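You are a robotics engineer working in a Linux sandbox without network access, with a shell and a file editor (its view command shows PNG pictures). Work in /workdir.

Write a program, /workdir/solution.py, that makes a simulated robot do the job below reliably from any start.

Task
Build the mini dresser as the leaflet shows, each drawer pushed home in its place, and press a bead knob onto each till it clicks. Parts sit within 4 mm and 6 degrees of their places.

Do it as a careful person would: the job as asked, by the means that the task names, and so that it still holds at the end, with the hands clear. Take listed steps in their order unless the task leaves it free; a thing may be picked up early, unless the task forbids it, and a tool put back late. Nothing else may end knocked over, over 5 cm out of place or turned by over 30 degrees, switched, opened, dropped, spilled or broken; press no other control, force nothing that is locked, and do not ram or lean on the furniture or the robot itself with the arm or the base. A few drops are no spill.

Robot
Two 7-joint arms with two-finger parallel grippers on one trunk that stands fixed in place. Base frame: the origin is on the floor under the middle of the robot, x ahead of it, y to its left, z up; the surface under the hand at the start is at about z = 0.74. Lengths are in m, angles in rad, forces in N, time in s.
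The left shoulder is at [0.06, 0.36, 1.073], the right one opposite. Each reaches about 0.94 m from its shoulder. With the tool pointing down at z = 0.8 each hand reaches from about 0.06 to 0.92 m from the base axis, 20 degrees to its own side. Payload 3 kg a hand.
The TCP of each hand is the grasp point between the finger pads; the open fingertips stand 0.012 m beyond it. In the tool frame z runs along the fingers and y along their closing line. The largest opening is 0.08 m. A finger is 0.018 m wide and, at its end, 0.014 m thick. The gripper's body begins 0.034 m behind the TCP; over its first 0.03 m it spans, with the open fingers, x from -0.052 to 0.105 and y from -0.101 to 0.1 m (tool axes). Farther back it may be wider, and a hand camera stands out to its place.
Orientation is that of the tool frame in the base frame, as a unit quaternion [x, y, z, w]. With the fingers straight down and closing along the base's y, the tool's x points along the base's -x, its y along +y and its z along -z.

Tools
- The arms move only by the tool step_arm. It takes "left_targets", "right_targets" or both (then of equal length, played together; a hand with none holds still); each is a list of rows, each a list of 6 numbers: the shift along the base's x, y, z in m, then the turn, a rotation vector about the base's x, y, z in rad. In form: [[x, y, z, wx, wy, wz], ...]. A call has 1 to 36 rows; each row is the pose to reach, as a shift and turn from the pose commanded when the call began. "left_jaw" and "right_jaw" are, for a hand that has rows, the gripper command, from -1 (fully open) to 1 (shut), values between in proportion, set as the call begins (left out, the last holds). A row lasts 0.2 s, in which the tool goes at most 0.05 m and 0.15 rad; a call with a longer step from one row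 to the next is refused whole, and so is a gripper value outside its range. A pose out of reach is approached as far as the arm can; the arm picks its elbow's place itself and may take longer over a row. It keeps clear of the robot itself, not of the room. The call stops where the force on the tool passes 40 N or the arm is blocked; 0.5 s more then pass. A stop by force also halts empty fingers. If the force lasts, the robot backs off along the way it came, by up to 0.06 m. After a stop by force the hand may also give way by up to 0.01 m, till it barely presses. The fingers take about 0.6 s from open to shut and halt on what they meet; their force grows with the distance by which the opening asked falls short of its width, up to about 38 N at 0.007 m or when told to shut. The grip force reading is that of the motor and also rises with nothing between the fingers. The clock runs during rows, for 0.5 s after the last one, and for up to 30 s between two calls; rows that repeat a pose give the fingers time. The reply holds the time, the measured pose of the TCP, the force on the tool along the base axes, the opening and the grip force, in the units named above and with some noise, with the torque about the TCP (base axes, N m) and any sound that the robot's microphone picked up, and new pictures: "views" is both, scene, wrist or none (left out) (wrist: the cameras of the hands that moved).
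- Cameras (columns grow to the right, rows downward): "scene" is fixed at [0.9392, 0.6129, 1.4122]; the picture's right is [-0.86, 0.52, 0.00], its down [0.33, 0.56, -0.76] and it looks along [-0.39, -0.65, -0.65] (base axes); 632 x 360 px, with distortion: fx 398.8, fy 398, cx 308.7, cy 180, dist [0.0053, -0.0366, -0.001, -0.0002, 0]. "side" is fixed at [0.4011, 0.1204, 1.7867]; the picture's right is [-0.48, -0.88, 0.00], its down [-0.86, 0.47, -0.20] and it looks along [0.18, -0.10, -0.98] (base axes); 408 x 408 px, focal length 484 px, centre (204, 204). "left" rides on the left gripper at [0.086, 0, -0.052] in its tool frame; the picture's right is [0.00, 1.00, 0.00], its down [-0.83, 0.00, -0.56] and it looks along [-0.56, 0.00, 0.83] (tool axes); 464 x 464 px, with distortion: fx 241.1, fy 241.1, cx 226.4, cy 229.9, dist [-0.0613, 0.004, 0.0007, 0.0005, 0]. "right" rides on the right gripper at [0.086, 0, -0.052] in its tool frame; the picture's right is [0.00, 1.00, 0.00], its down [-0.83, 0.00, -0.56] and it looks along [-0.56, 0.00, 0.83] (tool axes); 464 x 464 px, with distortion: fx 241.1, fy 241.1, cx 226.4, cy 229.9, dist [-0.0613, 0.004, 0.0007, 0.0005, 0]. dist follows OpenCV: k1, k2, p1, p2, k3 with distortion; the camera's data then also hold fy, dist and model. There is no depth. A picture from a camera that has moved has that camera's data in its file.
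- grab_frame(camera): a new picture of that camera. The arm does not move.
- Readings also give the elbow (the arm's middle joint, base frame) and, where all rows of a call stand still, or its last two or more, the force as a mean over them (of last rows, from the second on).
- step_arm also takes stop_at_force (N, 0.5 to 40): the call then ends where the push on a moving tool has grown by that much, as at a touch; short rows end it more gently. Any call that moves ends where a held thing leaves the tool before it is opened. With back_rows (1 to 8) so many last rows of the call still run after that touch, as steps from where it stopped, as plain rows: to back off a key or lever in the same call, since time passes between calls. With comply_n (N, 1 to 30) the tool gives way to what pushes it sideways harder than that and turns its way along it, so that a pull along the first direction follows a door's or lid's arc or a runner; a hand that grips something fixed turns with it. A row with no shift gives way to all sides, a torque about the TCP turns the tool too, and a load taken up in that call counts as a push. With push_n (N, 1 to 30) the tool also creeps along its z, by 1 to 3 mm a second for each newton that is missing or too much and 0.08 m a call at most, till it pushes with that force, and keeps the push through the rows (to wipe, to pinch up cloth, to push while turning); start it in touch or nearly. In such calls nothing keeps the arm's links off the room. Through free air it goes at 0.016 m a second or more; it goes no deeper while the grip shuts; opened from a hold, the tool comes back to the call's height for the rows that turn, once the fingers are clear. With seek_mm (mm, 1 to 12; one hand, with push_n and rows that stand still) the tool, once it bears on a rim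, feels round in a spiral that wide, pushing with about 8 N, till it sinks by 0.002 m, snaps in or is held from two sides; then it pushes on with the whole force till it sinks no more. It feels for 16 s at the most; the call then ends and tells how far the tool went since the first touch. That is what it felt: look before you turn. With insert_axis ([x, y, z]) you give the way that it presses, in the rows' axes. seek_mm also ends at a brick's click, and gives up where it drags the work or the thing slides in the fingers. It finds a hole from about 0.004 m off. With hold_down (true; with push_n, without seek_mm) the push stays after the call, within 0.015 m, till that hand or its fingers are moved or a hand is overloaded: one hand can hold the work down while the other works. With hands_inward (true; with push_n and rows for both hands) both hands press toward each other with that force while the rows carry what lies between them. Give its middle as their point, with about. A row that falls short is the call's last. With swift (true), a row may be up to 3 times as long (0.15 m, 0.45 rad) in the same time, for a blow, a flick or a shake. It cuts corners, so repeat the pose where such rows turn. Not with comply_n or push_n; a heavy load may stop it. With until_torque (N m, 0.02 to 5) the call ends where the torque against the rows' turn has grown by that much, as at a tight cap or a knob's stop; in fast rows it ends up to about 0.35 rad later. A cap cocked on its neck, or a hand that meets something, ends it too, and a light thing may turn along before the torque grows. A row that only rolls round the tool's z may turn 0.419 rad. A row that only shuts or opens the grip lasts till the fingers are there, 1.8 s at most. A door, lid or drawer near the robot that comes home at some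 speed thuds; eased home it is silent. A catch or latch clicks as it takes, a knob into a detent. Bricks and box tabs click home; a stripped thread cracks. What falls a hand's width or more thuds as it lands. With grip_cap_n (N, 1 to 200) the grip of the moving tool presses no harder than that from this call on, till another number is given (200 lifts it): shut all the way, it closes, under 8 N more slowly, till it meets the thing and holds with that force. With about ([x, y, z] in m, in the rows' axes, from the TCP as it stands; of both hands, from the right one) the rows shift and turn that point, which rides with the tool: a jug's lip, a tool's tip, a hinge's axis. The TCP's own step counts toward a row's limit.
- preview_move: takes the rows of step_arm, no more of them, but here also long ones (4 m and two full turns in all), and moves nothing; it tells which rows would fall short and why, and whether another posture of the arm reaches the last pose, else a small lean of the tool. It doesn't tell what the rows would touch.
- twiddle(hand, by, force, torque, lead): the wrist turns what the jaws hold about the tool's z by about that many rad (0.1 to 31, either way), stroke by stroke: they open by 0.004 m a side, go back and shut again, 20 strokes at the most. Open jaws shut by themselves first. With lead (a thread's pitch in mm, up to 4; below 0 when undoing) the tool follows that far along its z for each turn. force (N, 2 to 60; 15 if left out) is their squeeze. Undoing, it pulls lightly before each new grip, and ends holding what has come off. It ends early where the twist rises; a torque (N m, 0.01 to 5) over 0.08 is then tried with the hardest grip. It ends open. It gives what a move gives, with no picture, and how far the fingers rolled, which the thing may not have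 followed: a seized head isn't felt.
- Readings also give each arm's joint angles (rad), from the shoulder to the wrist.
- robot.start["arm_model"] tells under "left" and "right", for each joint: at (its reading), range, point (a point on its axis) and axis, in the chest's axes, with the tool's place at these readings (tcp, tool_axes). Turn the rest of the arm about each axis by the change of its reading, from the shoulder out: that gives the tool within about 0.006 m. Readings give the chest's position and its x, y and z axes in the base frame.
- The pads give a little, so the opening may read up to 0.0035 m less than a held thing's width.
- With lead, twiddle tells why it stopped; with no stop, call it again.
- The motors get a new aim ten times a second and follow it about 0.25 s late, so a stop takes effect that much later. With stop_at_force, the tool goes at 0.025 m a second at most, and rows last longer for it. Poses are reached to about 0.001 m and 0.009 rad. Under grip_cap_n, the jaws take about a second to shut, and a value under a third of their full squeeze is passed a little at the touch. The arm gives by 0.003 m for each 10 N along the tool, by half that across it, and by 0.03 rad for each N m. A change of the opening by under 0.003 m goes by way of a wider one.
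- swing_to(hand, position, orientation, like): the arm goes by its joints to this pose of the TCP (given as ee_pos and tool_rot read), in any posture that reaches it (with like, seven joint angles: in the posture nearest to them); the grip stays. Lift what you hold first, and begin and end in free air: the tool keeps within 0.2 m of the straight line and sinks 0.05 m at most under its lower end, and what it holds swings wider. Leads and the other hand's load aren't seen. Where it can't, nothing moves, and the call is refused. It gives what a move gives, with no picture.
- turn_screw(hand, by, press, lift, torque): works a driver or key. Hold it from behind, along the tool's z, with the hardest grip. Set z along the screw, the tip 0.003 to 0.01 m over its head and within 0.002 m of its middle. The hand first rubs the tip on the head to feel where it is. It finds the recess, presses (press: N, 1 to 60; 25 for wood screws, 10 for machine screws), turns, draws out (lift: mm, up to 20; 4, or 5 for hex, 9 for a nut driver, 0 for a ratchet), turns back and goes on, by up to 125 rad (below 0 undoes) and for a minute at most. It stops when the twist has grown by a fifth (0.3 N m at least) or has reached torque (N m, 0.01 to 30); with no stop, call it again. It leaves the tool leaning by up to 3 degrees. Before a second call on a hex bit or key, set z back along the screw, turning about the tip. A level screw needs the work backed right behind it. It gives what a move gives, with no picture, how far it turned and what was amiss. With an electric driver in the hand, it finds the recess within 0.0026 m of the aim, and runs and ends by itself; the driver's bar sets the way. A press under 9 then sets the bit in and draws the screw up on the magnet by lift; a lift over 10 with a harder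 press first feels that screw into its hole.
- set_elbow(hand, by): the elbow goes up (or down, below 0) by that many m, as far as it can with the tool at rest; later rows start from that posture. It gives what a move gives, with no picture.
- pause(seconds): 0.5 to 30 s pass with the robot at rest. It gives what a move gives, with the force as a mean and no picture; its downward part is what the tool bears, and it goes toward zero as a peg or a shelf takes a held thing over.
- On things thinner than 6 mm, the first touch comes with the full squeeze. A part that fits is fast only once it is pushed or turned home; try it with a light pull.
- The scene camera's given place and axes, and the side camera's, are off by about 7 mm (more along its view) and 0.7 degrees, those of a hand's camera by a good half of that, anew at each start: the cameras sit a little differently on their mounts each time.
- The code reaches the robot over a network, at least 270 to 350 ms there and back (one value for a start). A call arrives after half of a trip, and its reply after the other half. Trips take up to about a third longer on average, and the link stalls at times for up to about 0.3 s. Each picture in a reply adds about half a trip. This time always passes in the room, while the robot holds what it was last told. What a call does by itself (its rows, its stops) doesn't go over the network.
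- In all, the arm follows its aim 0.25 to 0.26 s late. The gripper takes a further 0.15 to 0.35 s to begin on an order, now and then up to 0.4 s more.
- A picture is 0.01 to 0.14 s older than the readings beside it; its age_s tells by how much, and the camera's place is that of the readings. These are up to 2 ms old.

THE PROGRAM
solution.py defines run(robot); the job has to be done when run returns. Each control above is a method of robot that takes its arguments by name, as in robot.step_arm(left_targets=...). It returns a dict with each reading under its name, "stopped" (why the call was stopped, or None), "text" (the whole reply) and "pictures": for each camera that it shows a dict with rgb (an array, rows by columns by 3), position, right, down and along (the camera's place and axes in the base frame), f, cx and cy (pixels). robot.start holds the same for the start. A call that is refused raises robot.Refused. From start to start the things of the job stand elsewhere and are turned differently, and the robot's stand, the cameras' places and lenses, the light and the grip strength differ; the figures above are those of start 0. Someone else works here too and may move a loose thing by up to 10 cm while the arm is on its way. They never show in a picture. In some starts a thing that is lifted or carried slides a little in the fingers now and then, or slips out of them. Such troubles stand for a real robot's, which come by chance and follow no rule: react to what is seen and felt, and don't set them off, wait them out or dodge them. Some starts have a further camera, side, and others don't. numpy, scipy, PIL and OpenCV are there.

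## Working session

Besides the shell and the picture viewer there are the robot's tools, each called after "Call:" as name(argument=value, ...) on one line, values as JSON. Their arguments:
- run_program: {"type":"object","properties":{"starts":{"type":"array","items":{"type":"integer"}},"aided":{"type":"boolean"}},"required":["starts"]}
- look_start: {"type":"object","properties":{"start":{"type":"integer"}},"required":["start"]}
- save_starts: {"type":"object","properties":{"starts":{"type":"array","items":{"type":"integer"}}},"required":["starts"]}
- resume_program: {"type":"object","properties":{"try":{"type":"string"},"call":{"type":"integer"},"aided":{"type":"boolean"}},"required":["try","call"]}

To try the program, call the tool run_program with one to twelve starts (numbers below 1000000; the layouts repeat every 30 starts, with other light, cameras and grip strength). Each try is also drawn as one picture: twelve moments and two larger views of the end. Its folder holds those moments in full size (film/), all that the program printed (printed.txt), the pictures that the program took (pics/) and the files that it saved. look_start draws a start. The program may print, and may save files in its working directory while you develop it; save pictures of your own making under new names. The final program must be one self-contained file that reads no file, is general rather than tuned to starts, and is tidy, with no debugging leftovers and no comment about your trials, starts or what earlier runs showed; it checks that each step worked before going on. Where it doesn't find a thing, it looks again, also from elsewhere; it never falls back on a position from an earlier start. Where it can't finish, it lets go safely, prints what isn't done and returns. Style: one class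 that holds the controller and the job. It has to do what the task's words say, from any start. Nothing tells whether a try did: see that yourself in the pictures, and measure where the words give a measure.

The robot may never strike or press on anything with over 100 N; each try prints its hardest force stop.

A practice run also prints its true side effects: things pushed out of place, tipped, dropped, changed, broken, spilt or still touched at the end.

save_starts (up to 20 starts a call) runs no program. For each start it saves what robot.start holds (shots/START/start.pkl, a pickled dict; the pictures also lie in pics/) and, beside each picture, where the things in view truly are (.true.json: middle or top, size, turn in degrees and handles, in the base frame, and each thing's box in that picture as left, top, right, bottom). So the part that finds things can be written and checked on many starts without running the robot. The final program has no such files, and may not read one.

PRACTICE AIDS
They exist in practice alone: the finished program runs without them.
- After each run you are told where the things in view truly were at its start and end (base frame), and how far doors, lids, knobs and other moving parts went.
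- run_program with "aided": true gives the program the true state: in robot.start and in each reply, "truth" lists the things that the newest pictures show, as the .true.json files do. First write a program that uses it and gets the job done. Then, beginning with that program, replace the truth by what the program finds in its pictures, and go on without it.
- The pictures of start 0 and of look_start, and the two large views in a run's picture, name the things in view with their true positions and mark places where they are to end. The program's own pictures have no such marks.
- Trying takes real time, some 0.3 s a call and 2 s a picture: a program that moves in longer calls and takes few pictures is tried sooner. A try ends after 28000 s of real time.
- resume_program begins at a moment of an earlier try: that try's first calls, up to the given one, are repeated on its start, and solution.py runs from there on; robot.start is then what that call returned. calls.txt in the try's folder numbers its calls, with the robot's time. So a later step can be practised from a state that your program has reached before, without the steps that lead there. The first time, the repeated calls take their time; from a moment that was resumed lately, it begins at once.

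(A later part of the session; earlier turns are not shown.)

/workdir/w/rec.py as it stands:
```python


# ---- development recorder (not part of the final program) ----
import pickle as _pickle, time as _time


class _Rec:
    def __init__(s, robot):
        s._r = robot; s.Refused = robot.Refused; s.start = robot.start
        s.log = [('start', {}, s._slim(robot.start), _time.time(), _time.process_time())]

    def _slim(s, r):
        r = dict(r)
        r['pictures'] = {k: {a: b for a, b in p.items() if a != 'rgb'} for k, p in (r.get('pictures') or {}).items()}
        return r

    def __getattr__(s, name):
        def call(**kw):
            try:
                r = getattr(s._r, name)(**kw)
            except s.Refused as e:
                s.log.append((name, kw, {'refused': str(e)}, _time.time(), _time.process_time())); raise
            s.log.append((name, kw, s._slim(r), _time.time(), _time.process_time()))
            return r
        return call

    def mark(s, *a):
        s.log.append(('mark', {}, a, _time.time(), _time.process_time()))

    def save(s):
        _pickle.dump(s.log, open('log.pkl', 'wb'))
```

```bash
cd /workdir/w && sed -n 520,984p src/d_robot.py
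```

```text
    def confirm(self, part, views, play):
        """Checks that a part sits in its place; play is the freedom that it has there."""
        if not (self.fit(part, views, play, (2.5, 1.5, 1.5), 0.6 * FOUND) or self.fit(part, views, play)):
            part.loose, part.doubted = part.doubted, True
            raise RuntimeError(f'the {part.name} is not seen in its place')
        if part.paint == 'white':
            # The back panel keeps a shelf from going in too far.
            part.pose = part.pose @ at(min(offset(part.pose, self.seat(part))[0] + 1, 0))
        if (apart(self.seat(part), part.pose) > (3, 4)).any():
            raise RuntimeError(f'the {part.name} is not home')

    # ------------------------------------------------------------ the steps

    @staticmethod
    def nudges(step):
        """Offsets to try in turn, in two directions."""
        return step * np.array([(0, 0), (0, 0), (0, 1), (0, -1), (-1, 0), (1, 0), (-1, 1), (-1, -1), (1, 1), (1, -1),
                                (-2, 0), (2, 0), (0, 2), (0, -2)])

    def park(self):
        self.travel(self.right, self.plinth.pose @ tool(self.suited(-40, -130), -300, 190))

    def stand_guard(self):
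        """Puts the right hand where its camera sees the dresser from the side."""
        self.travel(self.right, viewpoint(self.site(0, 0, 45), 410, self.suited(72, 55), self.suited(27, 33)), 80)

    def advance_panel(self, goal):
        """Carries a panel a short way. Returns whether it got there; if its foot catches, it is eased back."""
        hand = self.left
        ahead = unit(gap(hand.aim, goal)[:3] * (1, 1, 0))
        if not self.feel(hand, goal, 3, 5) and hand.torque @ np.cross(Z, ahead) < 0.07:
            return True
        for _ in range(8):
            self.mark('caught', hand.load.name, offset(self.plinth.pose, hand.pose)[:3], hand.torque * 100, hand.opening)  #DBG
            self.feel(hand, moved(hand.aim, (2 * Z - 5 * ahead) * MM), 3, 3)
            if hand.torque @ np.cross(Z, ahead) < 0.03:
                break
        return False

    def carry_panel(self, pose):
        """Carries a panel slowly and low; if it sinks in the fingers and catches, it is measured anew and lifted."""
        hand = self.left
        for rise in 2, 6, 10, 15:
            way = self.free_way(hand, self.bearing(hand, pose))
            if all(self.advance_panel(stop) for stop in self.route(hand, [hand.aim, *way], 20, eased=False)):
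                return
            self.gauge(hand, self.watch())
            pose = raised(pose, rise)
            self.move(hand, self.bearing(hand, moved(pose, gap(pose, hand.load.pose)[:3] * (1, 1, 0))), pace=8)
        raise RuntimeError(f'something is in the way of the {hand.load.name}')

    def stand_panel(self, part):
        """Takes a panel from its rack and stands it in its groove."""
        hand = self.left
        grips = ([tool(self.suited(25, 42), 0, 35, 180, self.suited(0, -10))] if part.name == 'back panel'
                 else [tool(-12, 0, 35, 0, tilt) for tilt in (self.suited(6, 14), 0)])
        self.stand_guard()
        self.pick(hand, part, lambda _: [(grip, 5, 24) for grip in grips], 24, at(y=-30))
        self.carry_panel(self.seat(part) @ at(x=-14, z=20))
        for shift in self.nudges(0.9):
            self.gauge(hand, self.watch())
            if self.lower(self.seat(part) @ at(*shift), 18, 2):
                self.release(hand, 55)
                return self.confirm(part, self.watch(), (1.5, 1, 1, 1.5, 1, 1))
        raise RuntimeError(f'the {part.name} does not go into its groove')

    def bay(self, part, views):
        """A shelf's or drawer's seat, centred between the two uprights as they stand."""
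        seat, sway = self.seat(part), []
        for name in 'middle panel', 'left panel' if part.seat[1, 3] > 0 else 'right panel':
            panel = self.kit[name]
            self.fit(panel, views, (0.5, 0.7, 0, 0.7, 0, 0.4), (3, 1.5, 1.5))
            front = np.array([-40 * MM, 0, part.seat[2, 3] - panel.seat[2, 3]])
            sway.append(apply(inverse(self.seat(panel)) @ panel.pose, front)[1] / MM)
        self.mark('sway', part.name, sway)  #DBG
        return seat @ at(y=np.clip(np.mean(sway), -2, 2))

    def entered(self, part):
        """Whether a shelf or drawer already lies in its bay, short of home."""
        if part.loose or part is self.left.load:
            return False
        x, *others = offset(self.seat(part), part.pose)
        return x > -42 and np.abs(others).max() < 5

    def shelf_grips(self, part):
        """Grips at an end, the far one first if the shelf is close to the robot; then others, to pick it up at all."""
        yaws = (0, 180) if (part.pose[0, 0] > 0) == (part.pose[0, 3] > 0.49) else (180, 0)
        slope = abs(part.pose[2, 1])
        grips = [at(yaw=yaw) @ tool(-37.5, 0, 4, 0, tilt) for yaw in yaws for tilt in (14, 11, 8)]
        grips = [grip for grip in grips if slope < 0.05 and (part.pose @ grip)[2, 3] > self.floor() + 12 * MM]
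        heading = at(yaw=np.arctan2(-part.pose[0, 1], part.pose[1, 1]) / DEG)
        grips += [inverse(part.pose) @ moved(heading @ tool(0, 0, 4 - 27 * slope, yaw, tilt), apply(part.pose, x * X))
                  for tilt in (0, 25, -25) for x in np.array([0, -16, 16, -30, 30]) * MM for yaw in yaws]
        return [(grip, 54 * np.sqrt(1 - slope ** 2) + 5 * slope, 66) for grip in grips]

    def enter_shelf(self, part):
        """Takes a shelf by its end and slides it most of the way onto its rails."""
        hand = self.left
        self.pick(hand, part, self.shelf_grips, 15)
        if hand.hold[0, 0] > 0:
            self.turn_model(hand)
        if (apart(part.pose @ tool(-37.5, 0, 4, 0, 11), hand.pose) > 6).any():
            x, y, _ = apply(inverse(self.plinth.pose) @ part.pose, part.corners).T / MM
            clear = moved(hand.aim, -max(x.max() + 58, 0) * (np.abs(y).min() < 70) * MM * self.plinth.pose[:3, 0])
            self.move(hand, clear, raised(clear, 30), pace=12)
            self.set_down(hand, part.stand @ at(yaw=0 if part.stand[:3, 0] @ part.pose[:3, 0] > 0 else 180), 75)
            raise RuntimeError(f'the {part.name} had to be laid down for a better grip')
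        self.stand_guard()
        self.travel(hand, self.bearing(hand, self.seat(part) @ at(x=-100, z=4)))
        for dz, dy in self.nudges(1.2):
            views = self.watch()
            self.gauge(hand, views, (14, 15))
            bay = self.bay(part, views) @ at(0, dy, 2.5 + dz)
            self.move(hand, self.bearing(hand, bay @ at(x=-88)), pace=10)
            self.feel(hand, self.bearing(hand, bay @ at(x=-22)), 4, 4)
            self.mark('enter', part.name, offset(self.seat(part), part.pose), hand.force)  #DBG
            if offset(bay, part.pose)[0] > -25:
                self.move(hand, raised(hand.aim, -1.7 - dz), pace=1.5)
                return self.back_off(68)
            self.move(hand, self.bearing(hand, bay @ at(x=-100)), pace=15)
        raise RuntimeError(f'the {part.name} does not go onto its rails')

    def lay_flat(self):
        """Rests a shelf that hangs or stands in the fingers on a free spot of the board, and tips it flat there."""
        hand, length = self.left, 79
        hand.hold, lean = hand.grip, (0, self.suited(-4, 8), 15 if hand.opening < 8 else 0)
        ground = max((self.plinth.pose @ at(x, y, -self.plinth.rest) for x, y in LAY_BYS),
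                     key=lambda spot: round(min(self.room(hand, spot @ tool(x, 0, 16, 0, 14), 66) for x in (0, -50))))
        self.move(hand, raised(hand.aim, 50))
        self.travel(hand, ground @ tool(0, 0, 100, *lean))
        self.feel(hand, ground @ tool(0, 0, 16, *lean), 3, 2)
        slope = np.arcsin(min(offset(ground, hand.pose)[2] / length, 1))
        self.mark('hung', slope / DEG, hand.force, offset(self.plinth.pose, ground))  #DBG
        self.play(hand, [ground @ tool(length * (np.cos(slope) - np.cos(angle)), 0, length * np.sin(angle), *lean)
                         for angle in np.arange(slope, 0.3, -0.04)], stop_at_force=8)
        self.mark('laid', offset(ground, hand.pose), hand.force)  #DBG
        self.move(hand, self.off_board(hand.aim, hand.clear))
        self.release(hand)

    def slide_shelf(self, part):
        """Puts a shelf on its rails and pushes it home with the fingertips."""
        hand = self.left
        if not self.entered(part):
            self.enter_shelf(part)
        self.travel(hand, self.seat(part) @ tool(-95, 0, 7.5, 0, 22), 10)
        self.move(hand, self.seat(part) @ tool(-59, 0, 7.5, 0, 22), pace=7, stop_at_force=4)
        self.creep(self.seat(part) @ tool(-55.3, 0, 7.5, 0, 22), 2)
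        self.move(hand, self.seat(part) @ tool(-100, 0, 25, 0, 22), pace=25)
        part.pose = self.seat(part)
        self.confirm(part, self.watch(), (3, 0.7, 0.5, 0.5, 0.5, 1))

    @staticmethod
    def top_grips(part):
        """Grips on the block on the top, those that need the least turning first."""
        grips = [(tool(0, 0, 20, yaw), 13 if yaw % 180 else 44, 36 if yaw % 180 else 68) for yaw in (0, 90, 180, 270)]
        return sorted(grips, key=lambda grip: abs(coordinates(part.pose @ grip[0], -70)[3] + 60) - 2 * grip[1])

    def orient_top(self, part):
        """Shows the top's underside to the right camera, to learn on which side its back groove runs."""
        hand = self.left
        yaw = coordinates(hand.aim, -70)[3]
        for lean in 38, 50:
            self.travel(hand, self.plinth.pose @ tool(-145, 25, 75, np.clip(90 * round(yaw / 90), -180, 0), 0, -lean))
            view = self.look(self.right)
            self.fit(part, [view], (5, 5, 5, 2, 2, 2))
            back, front = (shade(view, part.pose, [(x + dx, y, -6) for dx in (-1.5, 0, 1.5)
                                                   for y in (-40, -30, -20, 20, 30, 40)]) for x in (41.5, -41.5))
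            self.mark('under', back, front)  #DBG
            if min(back, front) < 0.85 * max(back, front):
                break
        else:
            raise RuntimeError('the grooves under the top are not seen')
        if back > front:
            self.turn_model(hand)

    def panel_tops(self, views):
        """The top's seat, centred on the panels' upper edges as they stand."""
        shifts = []
        for panel in self.parts('panel'):
            self.fit(panel, views, (0.7, 0.7, 0.3, 1, 0.5, 0.4), (4, 2, 1.5))
            edge = panel.rest * MM * Z
            shifts.append((apply(panel.pose, edge) - apply(self.seat(panel), edge))[:2])
        self.mark('tops', np.array(shifts) / MM)  #DBG
        return moved(self.seat(self.kit['top']), np.r_[(np.min(shifts, 0) + np.max(shifts, 0)) / 2, 0])

    def fit_top(self, part):
        """Lowers the top onto the panels, with its back groove over the back panel."""
        hand = self.left
        self.travel(self.right, viewpoint(self.site(-145, 10, 60), 330, self.suited(105, 85), 45), 80)
        self.pick(hand, part, self.top_grips, 25)
        self.orient_top(part)
        self.stand_guard()
        self.travel(hand, self.bearing(hand, self.seat(part) @ at(z=30)))
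        for shift in self.nudges(1.0):
            views = self.watch()
            self.gauge(hand, views)
            if self.lower(self.panel_tops(views) @ at(*shift), 12, 1.2):
                self.release(hand, 50)
                return self.confirm(part, self.watch(), (2, 2, 1.5, 1.5, 1.5, 1.5))
        raise RuntimeError('the top does not go onto the panels')

    def orient_knob(self, part, view):
        """Turns a bead's model so that its hole is at the right end, if the picture shows an end well."""
        eye = unit(offset(part.pose, view.camera)[:3])
        if abs(eye[0]) > 0.45:
            ring = [(8.5 * np.sign(eye[0]), np.cos(angle), np.sin(angle)) for angle in np.arange(8) * 45 * DEG]
            inner, outer = (shade(view, part.pose, np.array(ring) * (1, radius, radius)) for radius in (0.8, 3.8))
            self.mark('hole', part.name, inner / outer, eye[0])  #DBG
            if (inner < 0.6 * outer) != (eye[0] > 0):
                part.pose = part.pose @ at(yaw=180)
                self.fit(part, [view], (2, 2, 0, 0, 0, 3))
            part.oriented = True

    def stand_by(self):
        """Puts the left hand beside the dresser, leaning towards its front."""
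        hand = self.left
        if abs(coordinates(hand.aim, -70)[3] - FRONT[0]) > 60 or coordinates(hand.aim, -70)[4] < 20:
            self.travel(hand, self.plinth.pose @ tool(-110, 30, 205, FRONT[0]))
            self.travel(hand, self.plinth.pose @ tool(-110, 30, 190, *FRONT))
        self.travel(hand, self.plinth.pose @ at(self.suited(-40, -100), 290, 130, 22) @ tool(0, 0, 0, *FRONT))

    def loose_grips(self, part):
        """The right hand's grips on a drawer or a bead, those that need the least leaning and turning first."""
        if part.paint == 'brown':
            grips = [(tool(2, 0, 6.5, yaw), 16, 40) for yaw in (0, 180)]
            grips += [(tool(0, 0, 6.5, yaw), 17, 40) for yaw in (90, -90) if part.oriented]
            skew = offset(part.pose, self.plinth.pose)[5]
            last = [(tool(0, 0, 6.5, skew + yaw), 18.5, 40) for yaw in (0, 90, -90)]
        else:
            grips = [(tool(0, 0, 4, yaw), 52, 76) for yaw in (0, 180)]
            grips += [(tool(-35, 0, 17, yaw), 5, 26) for yaw in (90, -90)]
            last = [(tool(*wall, yaw + turn), 3, 22) for turn in (0, 180)
                    for *wall, yaw in ((44, 0, 10, -90), (5, 24.5, 10, 0), (5, -24.5, 10, 0))]

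        def turning(grip):
            now, then = (abs(coordinates(pose @ grip[0], 70)[3] - 15) for pose in (part.pose, self.plinth.pose))
            return max(now, then) if part.oriented else now

        leans = self.suited(-14, 0), 18, 29, -28, -42
        return [(grip @ at(pitch=-lean), *rest) for choice in (grips, last) for lean in leans
                for grip, *rest in sorted(choice, key=turning)]

    def shift(self, target, part):
        self.stand_by()
        self.pick(self.right, part, self.loose_grips, 12)
        self.set_down(self.right, target, 12)

    def make_way(self, part):
        """Moves a drawer that stands in front of this one aside, so that none is carried over another."""
        for other in [] if part.handled or part.loose else [other for other in self.parts('drawer') if not other.loose]:
            x, y, _ = gap(part.pose, other.pose)[:3] / MM
            aside = copy(other)
            aside.pose = moved(other.pose, -90 * MM * Y)
            if x < -60 and abs(y) < 55 and clearance([aside], self.around(other)) > 15 * MM:
                self.attempt(partial(self.shift, aside.pose), other)

    def pass_over(self, part):
        """The right hand brings a part in front of the dresser and, if it can, turns it straight."""
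        hand = self.right
        self.stand_by()
        self.pick(hand, part, self.loose_grips, 14, at(x=30 if part.paint == 'brown' else 0))
        for yaw in 0, 90, -90, 180:
            spots = [self.plinth.pose @ at(x, y, part.rest - self.plinth.rest, yaw) for x, y in HANDOVERS]
            for spot in sorted(spots, key=lambda spot: -min(self.room(hand, self.bearing(hand, spot), 80), 15)):
                if self.can_work(hand, self.bearing(hand, spot), hand.clear, part):
                    self.set_down(hand, spot)
                    return self.park()
        raise RuntimeError(f'there is no free place for the {part.name}')

    def enter_drawer(self, part):
        """Fetches a drawer and slides it most of the way into its bay. Returns its place there."""
        hand = self.left
        self.pass_over(part)
        self.pick(hand, part, lambda _: [(tool(-35, 0, 4, *FRONT), 54, 80)], 15)
        self.travel(hand, self.bearing(hand, self.seat(part) @ at(x=-112, z=3)))
        for dz, dy in self.nudges(1.0):
            view = self.look(hand)
            self.register(view)
            self.gauge(hand, [view], (9, 9))
            bay = self.bay(part, [view]) @ at(0, dy, 2.4 + dz)
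            self.move(hand, self.bearing(hand, bay @ at(x=-96)), pace=10)
            self.feel(hand, self.bearing(hand, bay @ at(x=-22)), 4, 4)
            self.mark('enter', part.name, offset(self.seat(part), part.pose), hand.force)  #DBG
            if offset(bay, part.pose)[0] > -30:
                self.back_off(68)
                return bay @ at(0, -dy, -2.4 - dz)
            self.move(hand, self.bearing(hand, bay @ at(x=-112)), pace=15)
        raise RuntimeError(f'the {part.name} does not go into its bay')

    def face(self, part):
        """A picture of the dresser's front, around a part's place."""
        _, y, z = part.seat[:3, 3] / MM
        view = self.look(self.left, self.plinth.pose @ tool(-150, y, 10 + 0.8 * z, *FRONT))
        self.register(view)
        return view

    def insert_drawer(self, part):
        """Slides a drawer in by its front plate, then steers it home by its peg."""
        hand = self.left
        bay = self.bay(part, [self.face(part)]) if self.entered(part) else self.enter_drawer(part)
        pinch = tool(-52.5, 0, 3.3, *FRONT)
        self.travel(hand, bay @ at(-34) @ pinch, 16)
        self.move(hand, bay @ at(-11) @ pinch, pace=6, stop_at_force=4)
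        self.creep(bay @ at(-8) @ pinch, 2.5)
        self.open(hand, 0)
        bay = raised(bay, gap(bay @ pinch, hand.pose)[2] / MM + 0.3)
        for dy in 0, 0.6, -0.6, 1.2, -1.2, 0, 1.8, -1.8:
            self.creep(bay @ at(-0.3, dy) @ pinch, 2.5)
            reached = hand.pose @ inverse(pinch)
            self.mark('home', part.name, dy, offset(bay, reached), hand.force, hand.opening)  #DBG
            if offset(bay, reached)[0] > -2:
                break
            self.move(hand, moved(hand.aim, -3 * MM * bay[:3, 0]), pace=1.5)
        self.back_off(14)
        part.pose = self.seat(part) @ at(offset(bay, reached)[0])
        self.confirm(part, [self.face(part)], (2, 0.7, 0.3, 0.3, 0.5, 1))

    def thread_knob(self, part):
        """Fetches a bead and feels for the peg with its hole. Returns the bead's place on the peg."""
        hand, drawer = self.left, self.kit[part.name.replace('knob', 'drawer')]
        self.pass_over(part)
        self.pick(hand, part, lambda _: [(KNOB_GRIP, 16, 40)] if part.oriented else [], 12)
        for count, (dz, dy) in enumerate(self.nudges(0.8)):
            if count % 5 == 0:
                self.travel(hand, self.bearing(hand, self.seat(part) @ at(x=-75)))
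                view = self.look(hand)
                self.register(view)
                self.fit(drawer, [view], (1.5, 1, 0.1, 0, 0, 0.7), (4, 2, 1.5))
                self.gauge(hand, [view], (3, 8))
            peg = self.seat(part) @ at(0, offset(self.seat(part), drawer.pose @ at(x=-44))[1] + dy, dz)
            self.move(hand, self.bearing(hand, peg @ at(x=-10.5)), pace=15)
            if self.creep(self.bearing(hand, peg @ at(x=-3)), 2.5):
                return peg
            self.mark('peg', part.name, offset(self.seat(part), part.pose), (dy, dz), hand.force, self.clicked)  #DBG
            self.move(hand, moved(hand.aim, offset(part.pose, peg @ at(x=-11))[0] * MM * peg[:3, 0]), pace=3)
        self.move(hand, self.bearing(hand, self.seat(part) @ at(x=-40)), pace=20)
        raise RuntimeError(f'the {part.name} does not go onto its peg')

    def regrip_knob(self, part):
        """Takes hold of a bead that already sits on its peg, and pushes it and the drawer back to their places."""
        hand = self.left
        self.fit(part, [self.face(part)], (5, 0.7, 0.3, 0, 0.5, 1), (12, 6, 3, 1.5))
        goal = part.pose @ KNOB_GRIP
        self.travel(hand, moved(goal, -25 * MM * part.pose[:3, 0]), 22)
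        self.move(hand, moved(goal, -4 * MM * part.pose[:3, 0]), pace=4, stop_at_force=3)
        self.trim(hand, goal)
        self.open(hand, 0)
        if abs(hand.opening - 16) > 3:
            part.loose = True
            self.back_off(21)
            raise RuntimeError(f'the {part.name} is not on its peg')
        self.take(hand, part, goal, 21)
        clicked, self.clicked = self.clicked, False
        self.creep(self.bearing(hand, self.seat(part)), 5)
        self.clicked |= clicked

    def press_knob(self, part):
        """Presses a bead onto its peg, a little harder each time, till it clicks."""
        hand = self.left
        if self.entered(part):
            self.regrip_knob(part)
            peg = self.seat(part)
        else:
            self.clicked = False
            peg = self.thread_knob(part)
        for force, (dz, dy) in zip((5, 7, 7, 9, 9, 11), self.nudges(0.6)):
            self.creep(self.bearing(hand, peg @ at(8, dy, dz)), force)
            self.mark('peg', part.name, offset(self.seat(part), part.pose), (dy, dz), hand.force, self.clicked)  #DBG
            if self.clicked:
                break
            self.move(hand, moved(hand.aim, -2 * MM * peg[:3, 0]), pace=2)
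        self.trim(hand, self.bearing(hand, part.pose @ at(y=offset(part.pose, self.seat(part))[1])))
        self.back_off(21)
        part.pose = self.seat(part)
        if not self.clicked:
            raise RuntimeError(f'the {part.name} has not clicked')
        self.confirm(part, [self.face(part)], (3, 0.7, 0.3, 0, 0.5, 1))

    # ------------------------------------------------------------ the job

    def attempt(self, step, part):
        """Runs a step till it works, and gives up sooner if the part cannot be got hold of. Returns whether it did."""
        part.stalls = 0
        for _ in range(ATTEMPTS):
            try:
                self.mark('step', part.name, _)  #DBG
                for hand in self.hands:
                    self.unwind(hand)
                step(part)
                return True
            except (RuntimeError, self.robot.Refused) as setback:
                print(f'{part.name}: {setback}')
                self.mark('setback', part.name, str(setback))  #DBG
            part.stalls += 1
            if part.stalls > STALLS:
                break
            self.let_go('top' in self.built)
        self.let_go(True)
        return False

    def add(self, step, part):
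        """Builds a part in, unless that is done. Returns whether it is in its place."""
        if part.name not in self.built and self.attempt(step, part):
            self.built.append(part.name)
        return part.name in self.built

    def let_go(self, unload):
        """Frees the hands after a setback; a load goes back to where it was taken from."""
        for hand in self.hands:
            with suppress(RuntimeError, self.robot.Refused):
                if hand.load and hand.load.loose and hand.load.paint == 'white':
                    self.lay_flat()
                elif hand.load and (unload or hand.load.loose):
                    self.set_down(hand, hand.source, 60)

    def parts(self, kind):
        return [part for part in self.kit.values() if part.name.endswith(kind)]

    def assemble(self):
        """The leaflet's steps in their order. A drawer or knob that fails gets a second turn after the others."""
        self.survey()
        self.find_carcass()
        for step, kind in (self.stand_panel, 'panel'), (self.slide_shelf, 'shelf'), (self.fit_top, 'top'):
            for part in self.parts(kind):
                if not self.add(step, part):
                    return
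        self.stand_by()
        with suppress(RuntimeError):
            self.search(self.right, self.parts('drawer') + self.parts('knob'),
                        [viewpoint(self.site(*point), distance, 0, -12) for point, distance in (
                            ((-55, -240, 0), 260), ((-40, -335, -10), 190), ((-110, -335, -10), 190))])
        for part in 2 * self.parts('drawer'):
            self.make_way(part)
            self.add(self.insert_drawer, part)
        for part, drawer in 2 * list(zip(self.parts('knob'), self.parts('drawer'))):
            if drawer.name in self.built:
                self.add(self.press_knob, part)

    def run(self):
        """Does the job, takes the hands clear and tells what is not done."""
        try:
            self.assemble()
        except (RuntimeError, self.robot.Refused) as setback:
            print(setback)
        for hand in self.hands if self.plinth.pose is not None else ():
            with suppress(RuntimeError, self.robot.Refused):
                turn = coordinates(hand.aim, -70 * hand.side)[3:]
                self.travel(hand, self.plinth.pose @ tool(self.suited(-40, -110), 280 * hand.side, 190, *turn))
        missing = [name for name in list(self.kit)[1:] if name not in self.built]
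        print('Not done: ' + ', '.join(missing) if missing else 'The dresser is built.')

    def mark(self, *what):  #DBG
        self.robot.mark(*what)  #DBG

    def note(self, kind, part, before, score, views):  #DBG
        self.mark(kind, part.name, before, part.pose, score, [view.number for view in views], {other.name: other.pose for other in self.around()})  #DBG


def run(robot):
    robot = _Rec(robot)  #DBG
    try: DresserBuilder(robot).run()  #DBG
    finally: robot.save()  #DBG
    return  #DBG
    DresserBuilder(robot).run()
```

```bash
cd /workdir/w && cp -r src src_041 && python build.py && (time OMP_NUM_THREADS=1 python fast.py 0 2 8 13) 2>&1 | tail -20; python build.py final; wc /workdir/solution.py; awk 'length>120' /workdir/solution.py | head; grep -n "DBG\|mark(" /workdir/solution.py | head
```

```text
1572 lines
   l q3 -1.445 top [-197   80   73   -3    0    0]
   l sing knob 0.028 blue knob [ -40  280  190 -180   40    0]
   l sing shelf 0.018 left shelf [-141  162   55    0   14    0]
   l sing top 0.023 top [-197   80   73   -3    0    0]
== 8 ((735, 95), (-151, 93, -87))
The dresser is built.
  calls 501 rows 2428 pics 83 swings 0
   l sing knob 0.022 blue knob [-111  274  188 -180   40    0]
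   r sing survey 0.034 survey [-66  66 141 -46  10 -10]
   r stretch 0.754 survey [-66  66 141 -46  10 -10]
   wall 0.049 survey [-285 -375  304   28    0    0]
== 13 ((585, -55), (-163, 190, -90))
The dresser is built.
  calls 503 rows 2466 pics 83 swings 0
   l sing knob 0.037 blue knob [ -60  280  190 -180   40    0]
   l sing shelf 0.029 left shelf [-141  335   55    0   14    0]

real	0m41.567s
user	0m41.123s
sys	0m0.054s
1503 lines
 1503  9512 78071 /workdir/solution.py
```

```bash
cd /workdir/w && cat src/a_geo.py src/b_kit.py
```

```text
"""Builds the mini dresser: panels, shelves, top, drawers and bead knobs, in the leaflet's order.

The parts are found by their colour in the hand cameras' pictures and measured by fitting their models to the edges
there. Every fit is made by feel and checked in a new picture. Poses are 4 x 4 matrices in metres; lengths and angles
written as plain numbers are millimetres and degrees.
"""

from contextlib import suppress
from copy import copy
from functools import lru_cache, partial
from itertools import combinations, product, takewhile
from types import SimpleNamespace

import cv2
import numpy as np
from scipy.spatial import ConvexHull
from scipy.spatial.transform import Rotation

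MM = 0.001
DEG = np.pi / 180
UNITS = np.repeat([MM, DEG], 3)
X, Y, Z = np.eye(3)
DOWN = np.diag([-1.0, 1.0, -1.0])


# ---------------------------------------------------------------- poses

def frame(position=(0, 0, 0), rotation=np.eye(3)):
    pose = np.eye(4)
    pose[:3, :3], pose[:3, 3] = rotation, position
    return pose


def twist(vector):
    """Pose from a shift and a rotation vector."""
    return frame(vector[:3], cv2.Rodrigues(np.array(vector[3:], float))[0])


def at(x=0.0, y=0.0, z=0.0, yaw=0.0, pitch=0.0, roll=0.0):
    """Pose from millimetres and degrees."""
    return frame(np.array([x, y, z]) * MM, Rotation.from_euler('ZYX', [yaw, pitch, roll], degrees=True).as_matrix())


def tool(x=0.0, y=0.0, z=0.0, yaw=0.0, tilt=0.0, roll=0.0):
    """Hand pointing down, turned by yaw, then leaned towards +x by tilt and towards +y by roll (mm, degrees)."""
    turn = Rotation.from_euler('XYZ', [roll, -tilt, yaw], degrees=True).as_matrix()
    return frame(np.array([x, y, z]) * MM, turn @ DOWN)


def coordinates(pose, middle):
    """The arguments of tool for a pose, with the yaw within half a turn of middle."""
    roll, tilt, yaw = Rotation.from_matrix(pose[:3, :3] @ DOWN).as_euler('XYZ', degrees=True)
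    return np.r_[pose[:3, 3] / MM, (yaw - middle + 180) % 360 + middle - 180, -tilt, roll]


def inverse(pose):
    return frame(-pose[:3, 3] @ pose[:3, :3], pose[:3, :3].T)


def apply(pose, points):
    return np.asarray(points) @ pose[:3, :3].T + pose[:3, 3]


def moved(pose, shift):
    return frame(pose[:3, 3] + shift, pose[:3, :3])


def raised(pose, height):
    return moved(pose, height * MM * Z)


def gap(start, end):
    """Shift and rotation vector that lead from one pose to another."""
    return np.r_[end[:3, 3] - start[:3, 3], Rotation.from_matrix(end[:3, :3] @ start[:3, :3].T).as_rotvec()]


def stepped(pose, step):
    """A pose changed by a shift and a rotation vector, as gap gives them."""
    return frame(pose[:3, 3] + step[:3], twist(step)[:3, :3] @ pose[:3, :3])


def offset(reference, pose):
    """Shift in mm and turn in degrees of a pose, in the axes of a reference."""
    return gap(np.eye(4), inverse(reference) @ pose) / UNITS


def apart(one, other):
    """Distance in mm and angle in degrees between two poses."""
    return np.linalg.norm(offset(one, other).reshape(2, 3), axis=1)


def unit(vectors):
    return vectors / (np.linalg.norm(vectors, axis=-1, keepdims=True) + 1e-12)


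# ---------------------------------------------------------------- shapes

# Typical log(R/G), log(G/B) of each material.
CHROMA = {'wood': (0.17, 0.23), 'white': (0.02, -0.05), 'yellow': (0.09, 0.69), 'orange': (0.45, 0.53),
          'teal': (-0.69, 0.1), 'blue': (-0.52, -0.47), 'purple': (0.35, -0.58), 'pink': (0.6, -0.33),
          'brown': (0.38, 0.1), 'groove': (0.09, 0.69), 'hand': (0.0, 0.0)}
PAINTS = list(CHROMA)


def solid(corners, paint, faces=None):
    """Convex body with corners in mm; faces may give the paint of the two faces across one axis."""
    corners = np.array(corners, float) * MM
    planes = np.unique(ConvexHull(corners).equations.round(7) + 0.0, axis=0)
    touches = np.abs(corners @ planes[:, :3].T + planes[:, 3]) < 1e-6
    edges = [(corners[i], corners[j]) for i, j in combinations(range(len(corners)), 2)
             if (touches[i] & touches[j]).sum() > 1]
    paints = np.full(len(planes), PAINTS.index(paint))
    if faces:
        paints[np.abs(planes[:, :3] @ faces[0]) > 0.99] = PAINTS.index(faces[1])
    return SimpleNamespace(corners=corners, planes=planes, edges=np.array(edges), paints=paints)


def box(x, y, z, paint, faces=None):
    """Each extent is a (low, high) pair or a half width."""
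    return solid(list(product(*[span if np.ndim(span) else (-span, span) for span in (x, y, z)])), paint, faces)


def thing(name, paint, solids, **more):
    corners = np.vstack([body.corners for body in solids])
    outline = np.vstack([np.linspace(a, b, int(np.linalg.norm(b - a) / (4 * MM)) + 2)
                         for body in solids for a, b in body.edges])
    return SimpleNamespace(name=name, paint=paint, solids=solids, corners=corners, outline=outline, pose=None,
                           stand=None, loose=False, handled=False, doubted=False, oriented=False, misses=[],
                           radius=np.linalg.norm(corners, axis=1).max(), **more)


def cast(things, origin, rays):
    """First surface met by each unit ray: distance, index of the thing, paint and normal."""
    hit = SimpleNamespace(depth=np.full(len(rays), 9.0), index=np.full(len(rays), -1),
                          paint=np.zeros(len(rays), int), normal=np.zeros((len(rays), 3)))
    for index, item in enumerate(things):
        start, local = apply(inverse(item.pose), origin), rays @ item.pose[:3, :3]
        near = np.flatnonzero(start @ start - (local @ start) ** 2 < item.radius ** 2)
        local = local[near]
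        for body in item.solids if len(near) else ():
            slope = local @ body.planes[:, :3].T + 1e-12
            reach = -(body.planes[:, :3] @ start + body.planes[:, 3]) / slope
            enter = np.where(slope < 0, reach, -9.0)
            first = enter.max(1)
            met = (first > 0) & (first < np.where(slope < 0, 9.0, reach).min(1)) & (first < hit.depth[near])
            face, ray = enter[met].argmax(1), near[met]
            hit.depth[ray], hit.index[ray], hit.paint[ray] = first[met], index, body.paints[face]
            hit.normal[ray] = body.planes[face, :3] @ item.pose[:3, :3].T
    return hit


def clearance(movers, things):
    """Least distance between two groups of things, up to 2 cm; negative where they overlap."""
    least = 0.02
    for pair in product(movers, things):
        if np.linalg.norm(pair[0].pose[:3, 3] - pair[1].pose[:3, 3]) < pair[0].radius + pair[1].radius + least:
            for one, other in pair, pair[::-1]:
                points = apply(inverse(one.pose) @ other.pose, other.outline)
                points = points[((points > one.corners.min(0) - least) & (points < one.corners.max(0) + least)).all(1)]
                for body in one.solids if len(points) else ():
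                    least = min(least, (points @ body.planes[:, :3].T + body.planes[:, 3]).max(1).min())
    return least


# ---------------------------------------------------------------- pictures

# A hand's camera in its tool frame.
MOUNT = at(86.3, 0, -51.8, pitch=-34.22) @ at(yaw=90)


def viewpoint(target, distance, yaw=0.0, lean=0.0):
    """Tool pose whose camera looks at a point from a distance in mm."""
    pose = at(yaw=yaw) @ tool(tilt=lean)
    return moved(pose, target - apply(pose @ MOUNT, distance * MM * Z))


def project(view, points, camera=None):
    """Pixels of points in the base frame; points far outside the field of view are sent off the picture."""
    camera = view.camera if camera is None else camera
    local = (points - camera[:3, 3]) @ camera[:3, :3]
    x, y = np.clip(local[:, :2] / np.maximum(local[:, 2:], 1e-4), -1.5, 1.5).T
    k1, k2, p1, p2, k3 = view.distortion
    r = x * x + y * y
    radial = 1 + r * (k1 + r * (k2 + r * k3))
    return np.c_[x * radial + 2 * p1 * x * y + p2 * (r + 2 * x * x),
                 y * radial + 2 * p2 * x * y + p1 * (r + 2 * y * y)] * view.focal + view.centre


def sight(view, pixels):
    """Unit rays through pixels, in the base frame."""
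    flat = ((np.reshape(pixels, (-1, 1, 2)) - view.centre) / view.focal).astype(np.float64)
    flat = cv2.undistortPoints(flat, np.eye(3), view.distortion).reshape(-1, 2)
    return unit(np.c_[flat, np.ones(len(flat))]) @ view.camera[:3, :3].T


def on_level(view, pixels, height):
    """Where the rays through pixels meet a level plane."""
    rays, origin = sight(view, pixels), view.camera[:3, 3]
    return origin + rays * ((height - origin[2]) / np.minimum(rays[:, 2], -0.02))[:, None]


def develop(picture, tint=None):
    """A picture with its lens data, its camera's given pose, and its log-chroma planes, balanced on the board.

    The tint is the camera's colour cast as far as it is known; else the grey gripper at the lower edge gives it.
    """
    rgb = cv2.GaussianBlur(picture['rgb'].astype(np.float32), (0, 0), 0.7)
    logs = np.log(cv2.GaussianBlur(rgb, (0, 0), 0.7) + 4)
    chroma = logs[..., :2] - logs[..., 1:]
    if tint is None:
        tint = np.median(chroma[-12:, 150:-150], (0, 1)) - np.float32((0.025, -0.03))
    wooden = (np.abs(chroma - tint - CHROMA['wood']) < 0.11).all(2)
    level = np.median(rgb.max(2))
    if wooden.mean() > 0.03:
        tint = np.median(chroma[wooden], 0) - np.float32(CHROMA['wood'])
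        level = np.percentile(rgb[wooden].max(1), 70)
    chroma -= tint
    chroma *= 0.7 / np.maximum(np.linalg.norm(chroma, axis=2, keepdims=True), 0.7)
    left, _, right = np.linalg.svd(np.array([picture['right'], picture['down'], picture['along']]).T)
    given = frame(picture['position'], left @ right)
    return SimpleNamespace(rgb=rgb, chroma=chroma, tint=tint, level=level, given=given, camera=given,
                           size=np.array(rgb.shape[1::-1]), centre=np.array([picture['cx'], picture['cy']]),
                           focal=np.array([picture['f'], picture.get('fy', picture['f'])]),
                           distortion=np.array(picture.get('dist', np.zeros(5)), float), blind=[], masks={})


def find_edges(view, item, others, reach):
    """Pairs the visible edges of a thing with the edges in the picture within reach pixels of them.

    Returns points in the thing's frame, the pixels found for them, the edge normals there,
    and how many points were looked for.
    """
    edges = np.vstack([body.edges for body in item.solids])
    ends = project(view, apply(item.pose, edges.reshape(-1, 3))).reshape(-1, 2, 2)
    length = np.linalg.norm(ends[:, 1] - ends[:, 0], axis=1)
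    counts = np.where(length < 4, 0, np.clip(length / 4, 3, 30)).astype(int)
    which = np.repeat(np.arange(len(edges)), counts)
    share = np.concatenate([np.arange(1, count + 1) / (count + 1) for count in counts])
    direction = edges[which, 1] - edges[which, 0]
    local = edges[which, 0] + share[:, None] * direction
    points, tangent, origin = apply(item.pose, local), unit(direction) @ item.pose[:3, :3].T, view.camera[:3, 3]
    pixels, distance = project(view, points), np.linalg.norm(points - origin, axis=1)
    aside = unit(np.cross(tangent, points - origin)) * (1.3 * distance / view.focal[0])[:, None]
    scene = [item] + others + view.blind
    on, before, after = (cast(scene, origin, unit(points + side * aside - origin)) for side in (0, -1, 1))
    mine = [(hit.index == 0) & (hit.depth < distance + 0.02) for hit in (before, after)]
    step = np.array(list(CHROMA.values()))
    step = step[after.paint] - step[before.paint]
    contrast = np.linalg.norm(step, axis=1)
    differ = ((before.paint != after.paint) | ((before.normal * after.normal).sum(1) < 0.8)
              | (np.abs(before.depth - after.depth) > 0.02))
    keep = ((on.depth > distance - 0.7 * MM) & (mine[0] | mine[1]) & differ
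            & (pixels > 4).all(1) & (pixels < view.size - 5).all(1))
    for hit in before, after:
        keep &= (hit.index == 0) | (hit.depth > distance - 3 * MM)
    if reach > 2.5 and (keep & (contrast > 0.3)).sum() > 0.3 * keep.sum():
        keep &= contrast > 0.3
    local, points, pixels, step, contrast = (a[keep] for a in (local, points, pixels, step, contrast))
    if not keep.any():
        return local, pixels, pixels, 0
    along = unit(project(view, points + tangent[keep] * 1e-4) - pixels)
    normal = along[:, ::-1] * [1, -1]
    normal *= np.sign(((project(view, points + aside[keep]) - pixels) * normal).sum(1))[:, None]

    offsets = np.arange(-reach - 2, reach + 2.01, 0.5)

    def profile(image):
        line = pixels[:, None] + offsets[:, None] * normal[:, None]
        return np.mean([cv2.remap(image, (line + side * along[:, None]).astype(np.float32), None, cv2.INTER_CUBIC,
                                  borderMode=cv2.BORDER_REPLICATE) for side in (-1, 0, 1)], 0)

    rgb, chroma = profile(view.rgb), profile(view.chroma)
    slope = np.linalg.norm(rgb[:, 2:] - rgb[:, :-2], axis=2)[:, 2:-2]
    peak = (slope[:, 1:-1] >= slope[:, :-2]) & (slope[:, 1:-1] >= slope[:, 2:]) & (slope[:, 1:-1] > 2.5)
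    fitting = ((chroma[:, 8:] - chroma[:, :-8]) * step[:, None]).sum(2) / (contrast[:, None] ** 2 + 1e-9)
    fitting = np.where(contrast[:, None] > 0.3, np.clip(fitting - 0.05, 0, 0.6), 1)
    merit = peak * np.sqrt(slope[:, 1:-1]) * fitting * np.exp(-0.5 * (offsets[4:-4] / reach) ** 2)
    row, best = np.arange(len(merit)), merit.argmax(1)
    a, b, c = (slope[row, best + i] for i in range(3))
    shift = offsets[4:-4][best] + 0.25 * (a - c) / np.minimum(a - 2 * b + c, -1e-6)
    found = merit[row, best] > 0
    return local[found], (pixels + shift[:, None] * normal)[found], normal[found], len(found)


def solve(misfit, spread, guess, scale):
    """Robust least squares for pixel misfits, with a prior of the given spread about zero."""
    free = np.flatnonzero(spread)
    guess = guess.copy()
    errors = misfit(guess)
    slopes = np.array([(misfit(guess + 1e-6 * np.eye(len(guess))[i]) - errors) * 1e6 for i in free])
    prior, change = 1 / np.asarray(spread)[free] ** 2, np.zeros(len(free))
    for width in scale * np.array([3, 2, 1.5, 1, 1, 1]):
        weighted = slopes / (1 + ((errors + change @ slopes) / width) ** 2) / max(scale, 0.7) ** 2
        change = -np.linalg.solve(weighted @ slopes.T + np.diag(prior), weighted @ errors + prior * guess[free])
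    guess[free] += change
    return guess


# ---------------------------------------------------------------- the kit

def clipped(a, b, cut_a, cut_b):
    """Outline of a rectangle with half sizes a and b whose corners are cut off."""
    return [(u * s, v * t) for u, v in ((a, b - cut_b), (a - cut_a, b)) for s in (-1, 1) for t in (-1, 1)]


def grooves(level, half):
    """The four grooves of the plinth or the top, as dark marks on its face."""
    z = (level - 0.02, level + 0.02)
    return ([box((-45.5, 35.5), (y - half, y + half), z, 'groove') for y in (-60.5, 0, 60.5)]
            + [box((41.5 - half, 41.5 + half), 64, z, 'groove')])


def panel_shape(half, rails=()):
    body = solid([(x, y, z) for x, z in clipped(half, 57, 2, 2) for y in (-2.5, 2.5)], 'wood', (Y, 'purple'))
    return [body] + [solid([(x * end, y * side, z) for x, z in ((34, -4), (27.5, 1)) for end in (-1, 1)
                            for y in (2.5, 8.5)], 'wood') for side in rails]


def drawer_shape(paint):
    return [box((-37.5, -32.5), 27, 21, paint), box((42.5, 45.5), 26, (-21, 14), paint),
            box((-32.5, 45.5), (23, 26), (-21, 14), paint), box((-32.5, 45.5), (-26, -23), (-21, 14), paint),
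            box((-32.5, 42.5), 23, (-20.9, -18), paint, (Z, 'white')), box((-44.8, -37.5), 2.1, 2.1, 'brown')]


def bead_shape():
    rings = ((8.5, 8.1), (-5, 8.1), (-8.6, 5.7))
    return [solid([(x, y, z) for x, r in rings for y, z in clipped(r, r, 0.586 * r, 0.586 * r)], 'brown')]


def make_kit():
    """The parts by name. Each has its seat in the plinth's frame: top centre, x to the back, y to the left."""
    shelf = [solid([(x, y, z) for x, y in clipped(41.5, 27, 7, 2.5) for z in (-2.5, 2.5)], 'wood', (Z, 'white'))]
    top = [box(53, 76, 6, 'yellow'), box(6.5, 22, (6, 21), 'wood')] + grooves(-6, 5.5)
    kit = [thing('plinth', 'yellow', [box(53, 76, (-18, 0), 'yellow')] + grooves(0, 3), seat=at(), rest=18),
           thing('back panel', 'purple', panel_shape(63.5), seat=at(41.5, 0, 43, yaw=90), rest=57),
           thing('right panel', 'purple', panel_shape(40, [1]), seat=at(-5, -60.5, 43), rest=57),
           thing('middle panel', 'purple', panel_shape(40, [1, -1]), seat=at(-5, 0, 43), rest=57),
           thing('left panel', 'purple', panel_shape(40, [-1]), seat=at(-5, 60.5, 43), rest=57),
           thing('right shelf', 'white', shelf, seat=at(-3.5, -30.25, 46.5), rest=11.5),
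           thing('left shelf', 'white', shelf, seat=at(-3.5, 30.25, 46.5), rest=11.5),
           thing('top', 'yellow', top, seat=at(0, 0, 98), rest=6)]
    places = {'pink': (30.25, 21), 'teal': (-30.25, 21), 'orange': (30.25, 70), 'blue': (-30.25, 70)}
    kit += [thing(f'{paint} drawer', paint, drawer_shape(paint), seat=at(-6.5, y, z), rest=21)
            for paint, (y, z) in places.items()]
    kit += [thing(f'{paint} knob', 'brown', bead_shape(), seat=at(-53, y, z), rest=8.1)
            for paint, (y, z) in places.items()]
    return {part.name: part for part in kit}


def rack_under(part):
    """The frame in which a panel stands, or the two bars on which a shelf lies."""
    rack = thing('rack', 'wood', [box(part.corners[:, 0].max() / MM + 7, 10, (-57, -45), 'wood')]
                 if part.paint == 'purple' else [box((x - 4, x + 4), 20, (-11.5, -2.5), 'wood') for x in (-25, 25)])
    rack.pose = part.pose
    return rack


@lru_cache(None)
def hand_shape(opening):
    """The gripper with its camera and wrist, in the tool frame; opening in mm."""
    half = opening / 2
    shank = ((9.5, 1, -7), (9.5, 15, -7), (12, 3, -35), (12, 28, -35))
    fingers = [body for side in (-1, 1) for body in (
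        box(9.5, sorted((side * half, side * (half + 14))), (-7, 12), 'hand'),
        solid([(x * end, side * (half + y), z) for x, y, z in shank for end in (-1, 1)], 'hand'))]
    palm = solid([(x * end, y, z) for x, z in ((20, -34), (30, -90)) for end in (-1, 1) for y in (-101, 101)], 'hand')
    camera = solid([(x, y, z) for x, z in ((96, -46), (113, -70), (95, -83), (77, -59)) for y in (-13, 13)], 'hand')
    return thing('hand', 'hand', fingers + [palm, camera, box((-52, -20), 17, (-90, -43), 'hand'),
                                            box(50, 50, (-240, -90), 'hand')])
```

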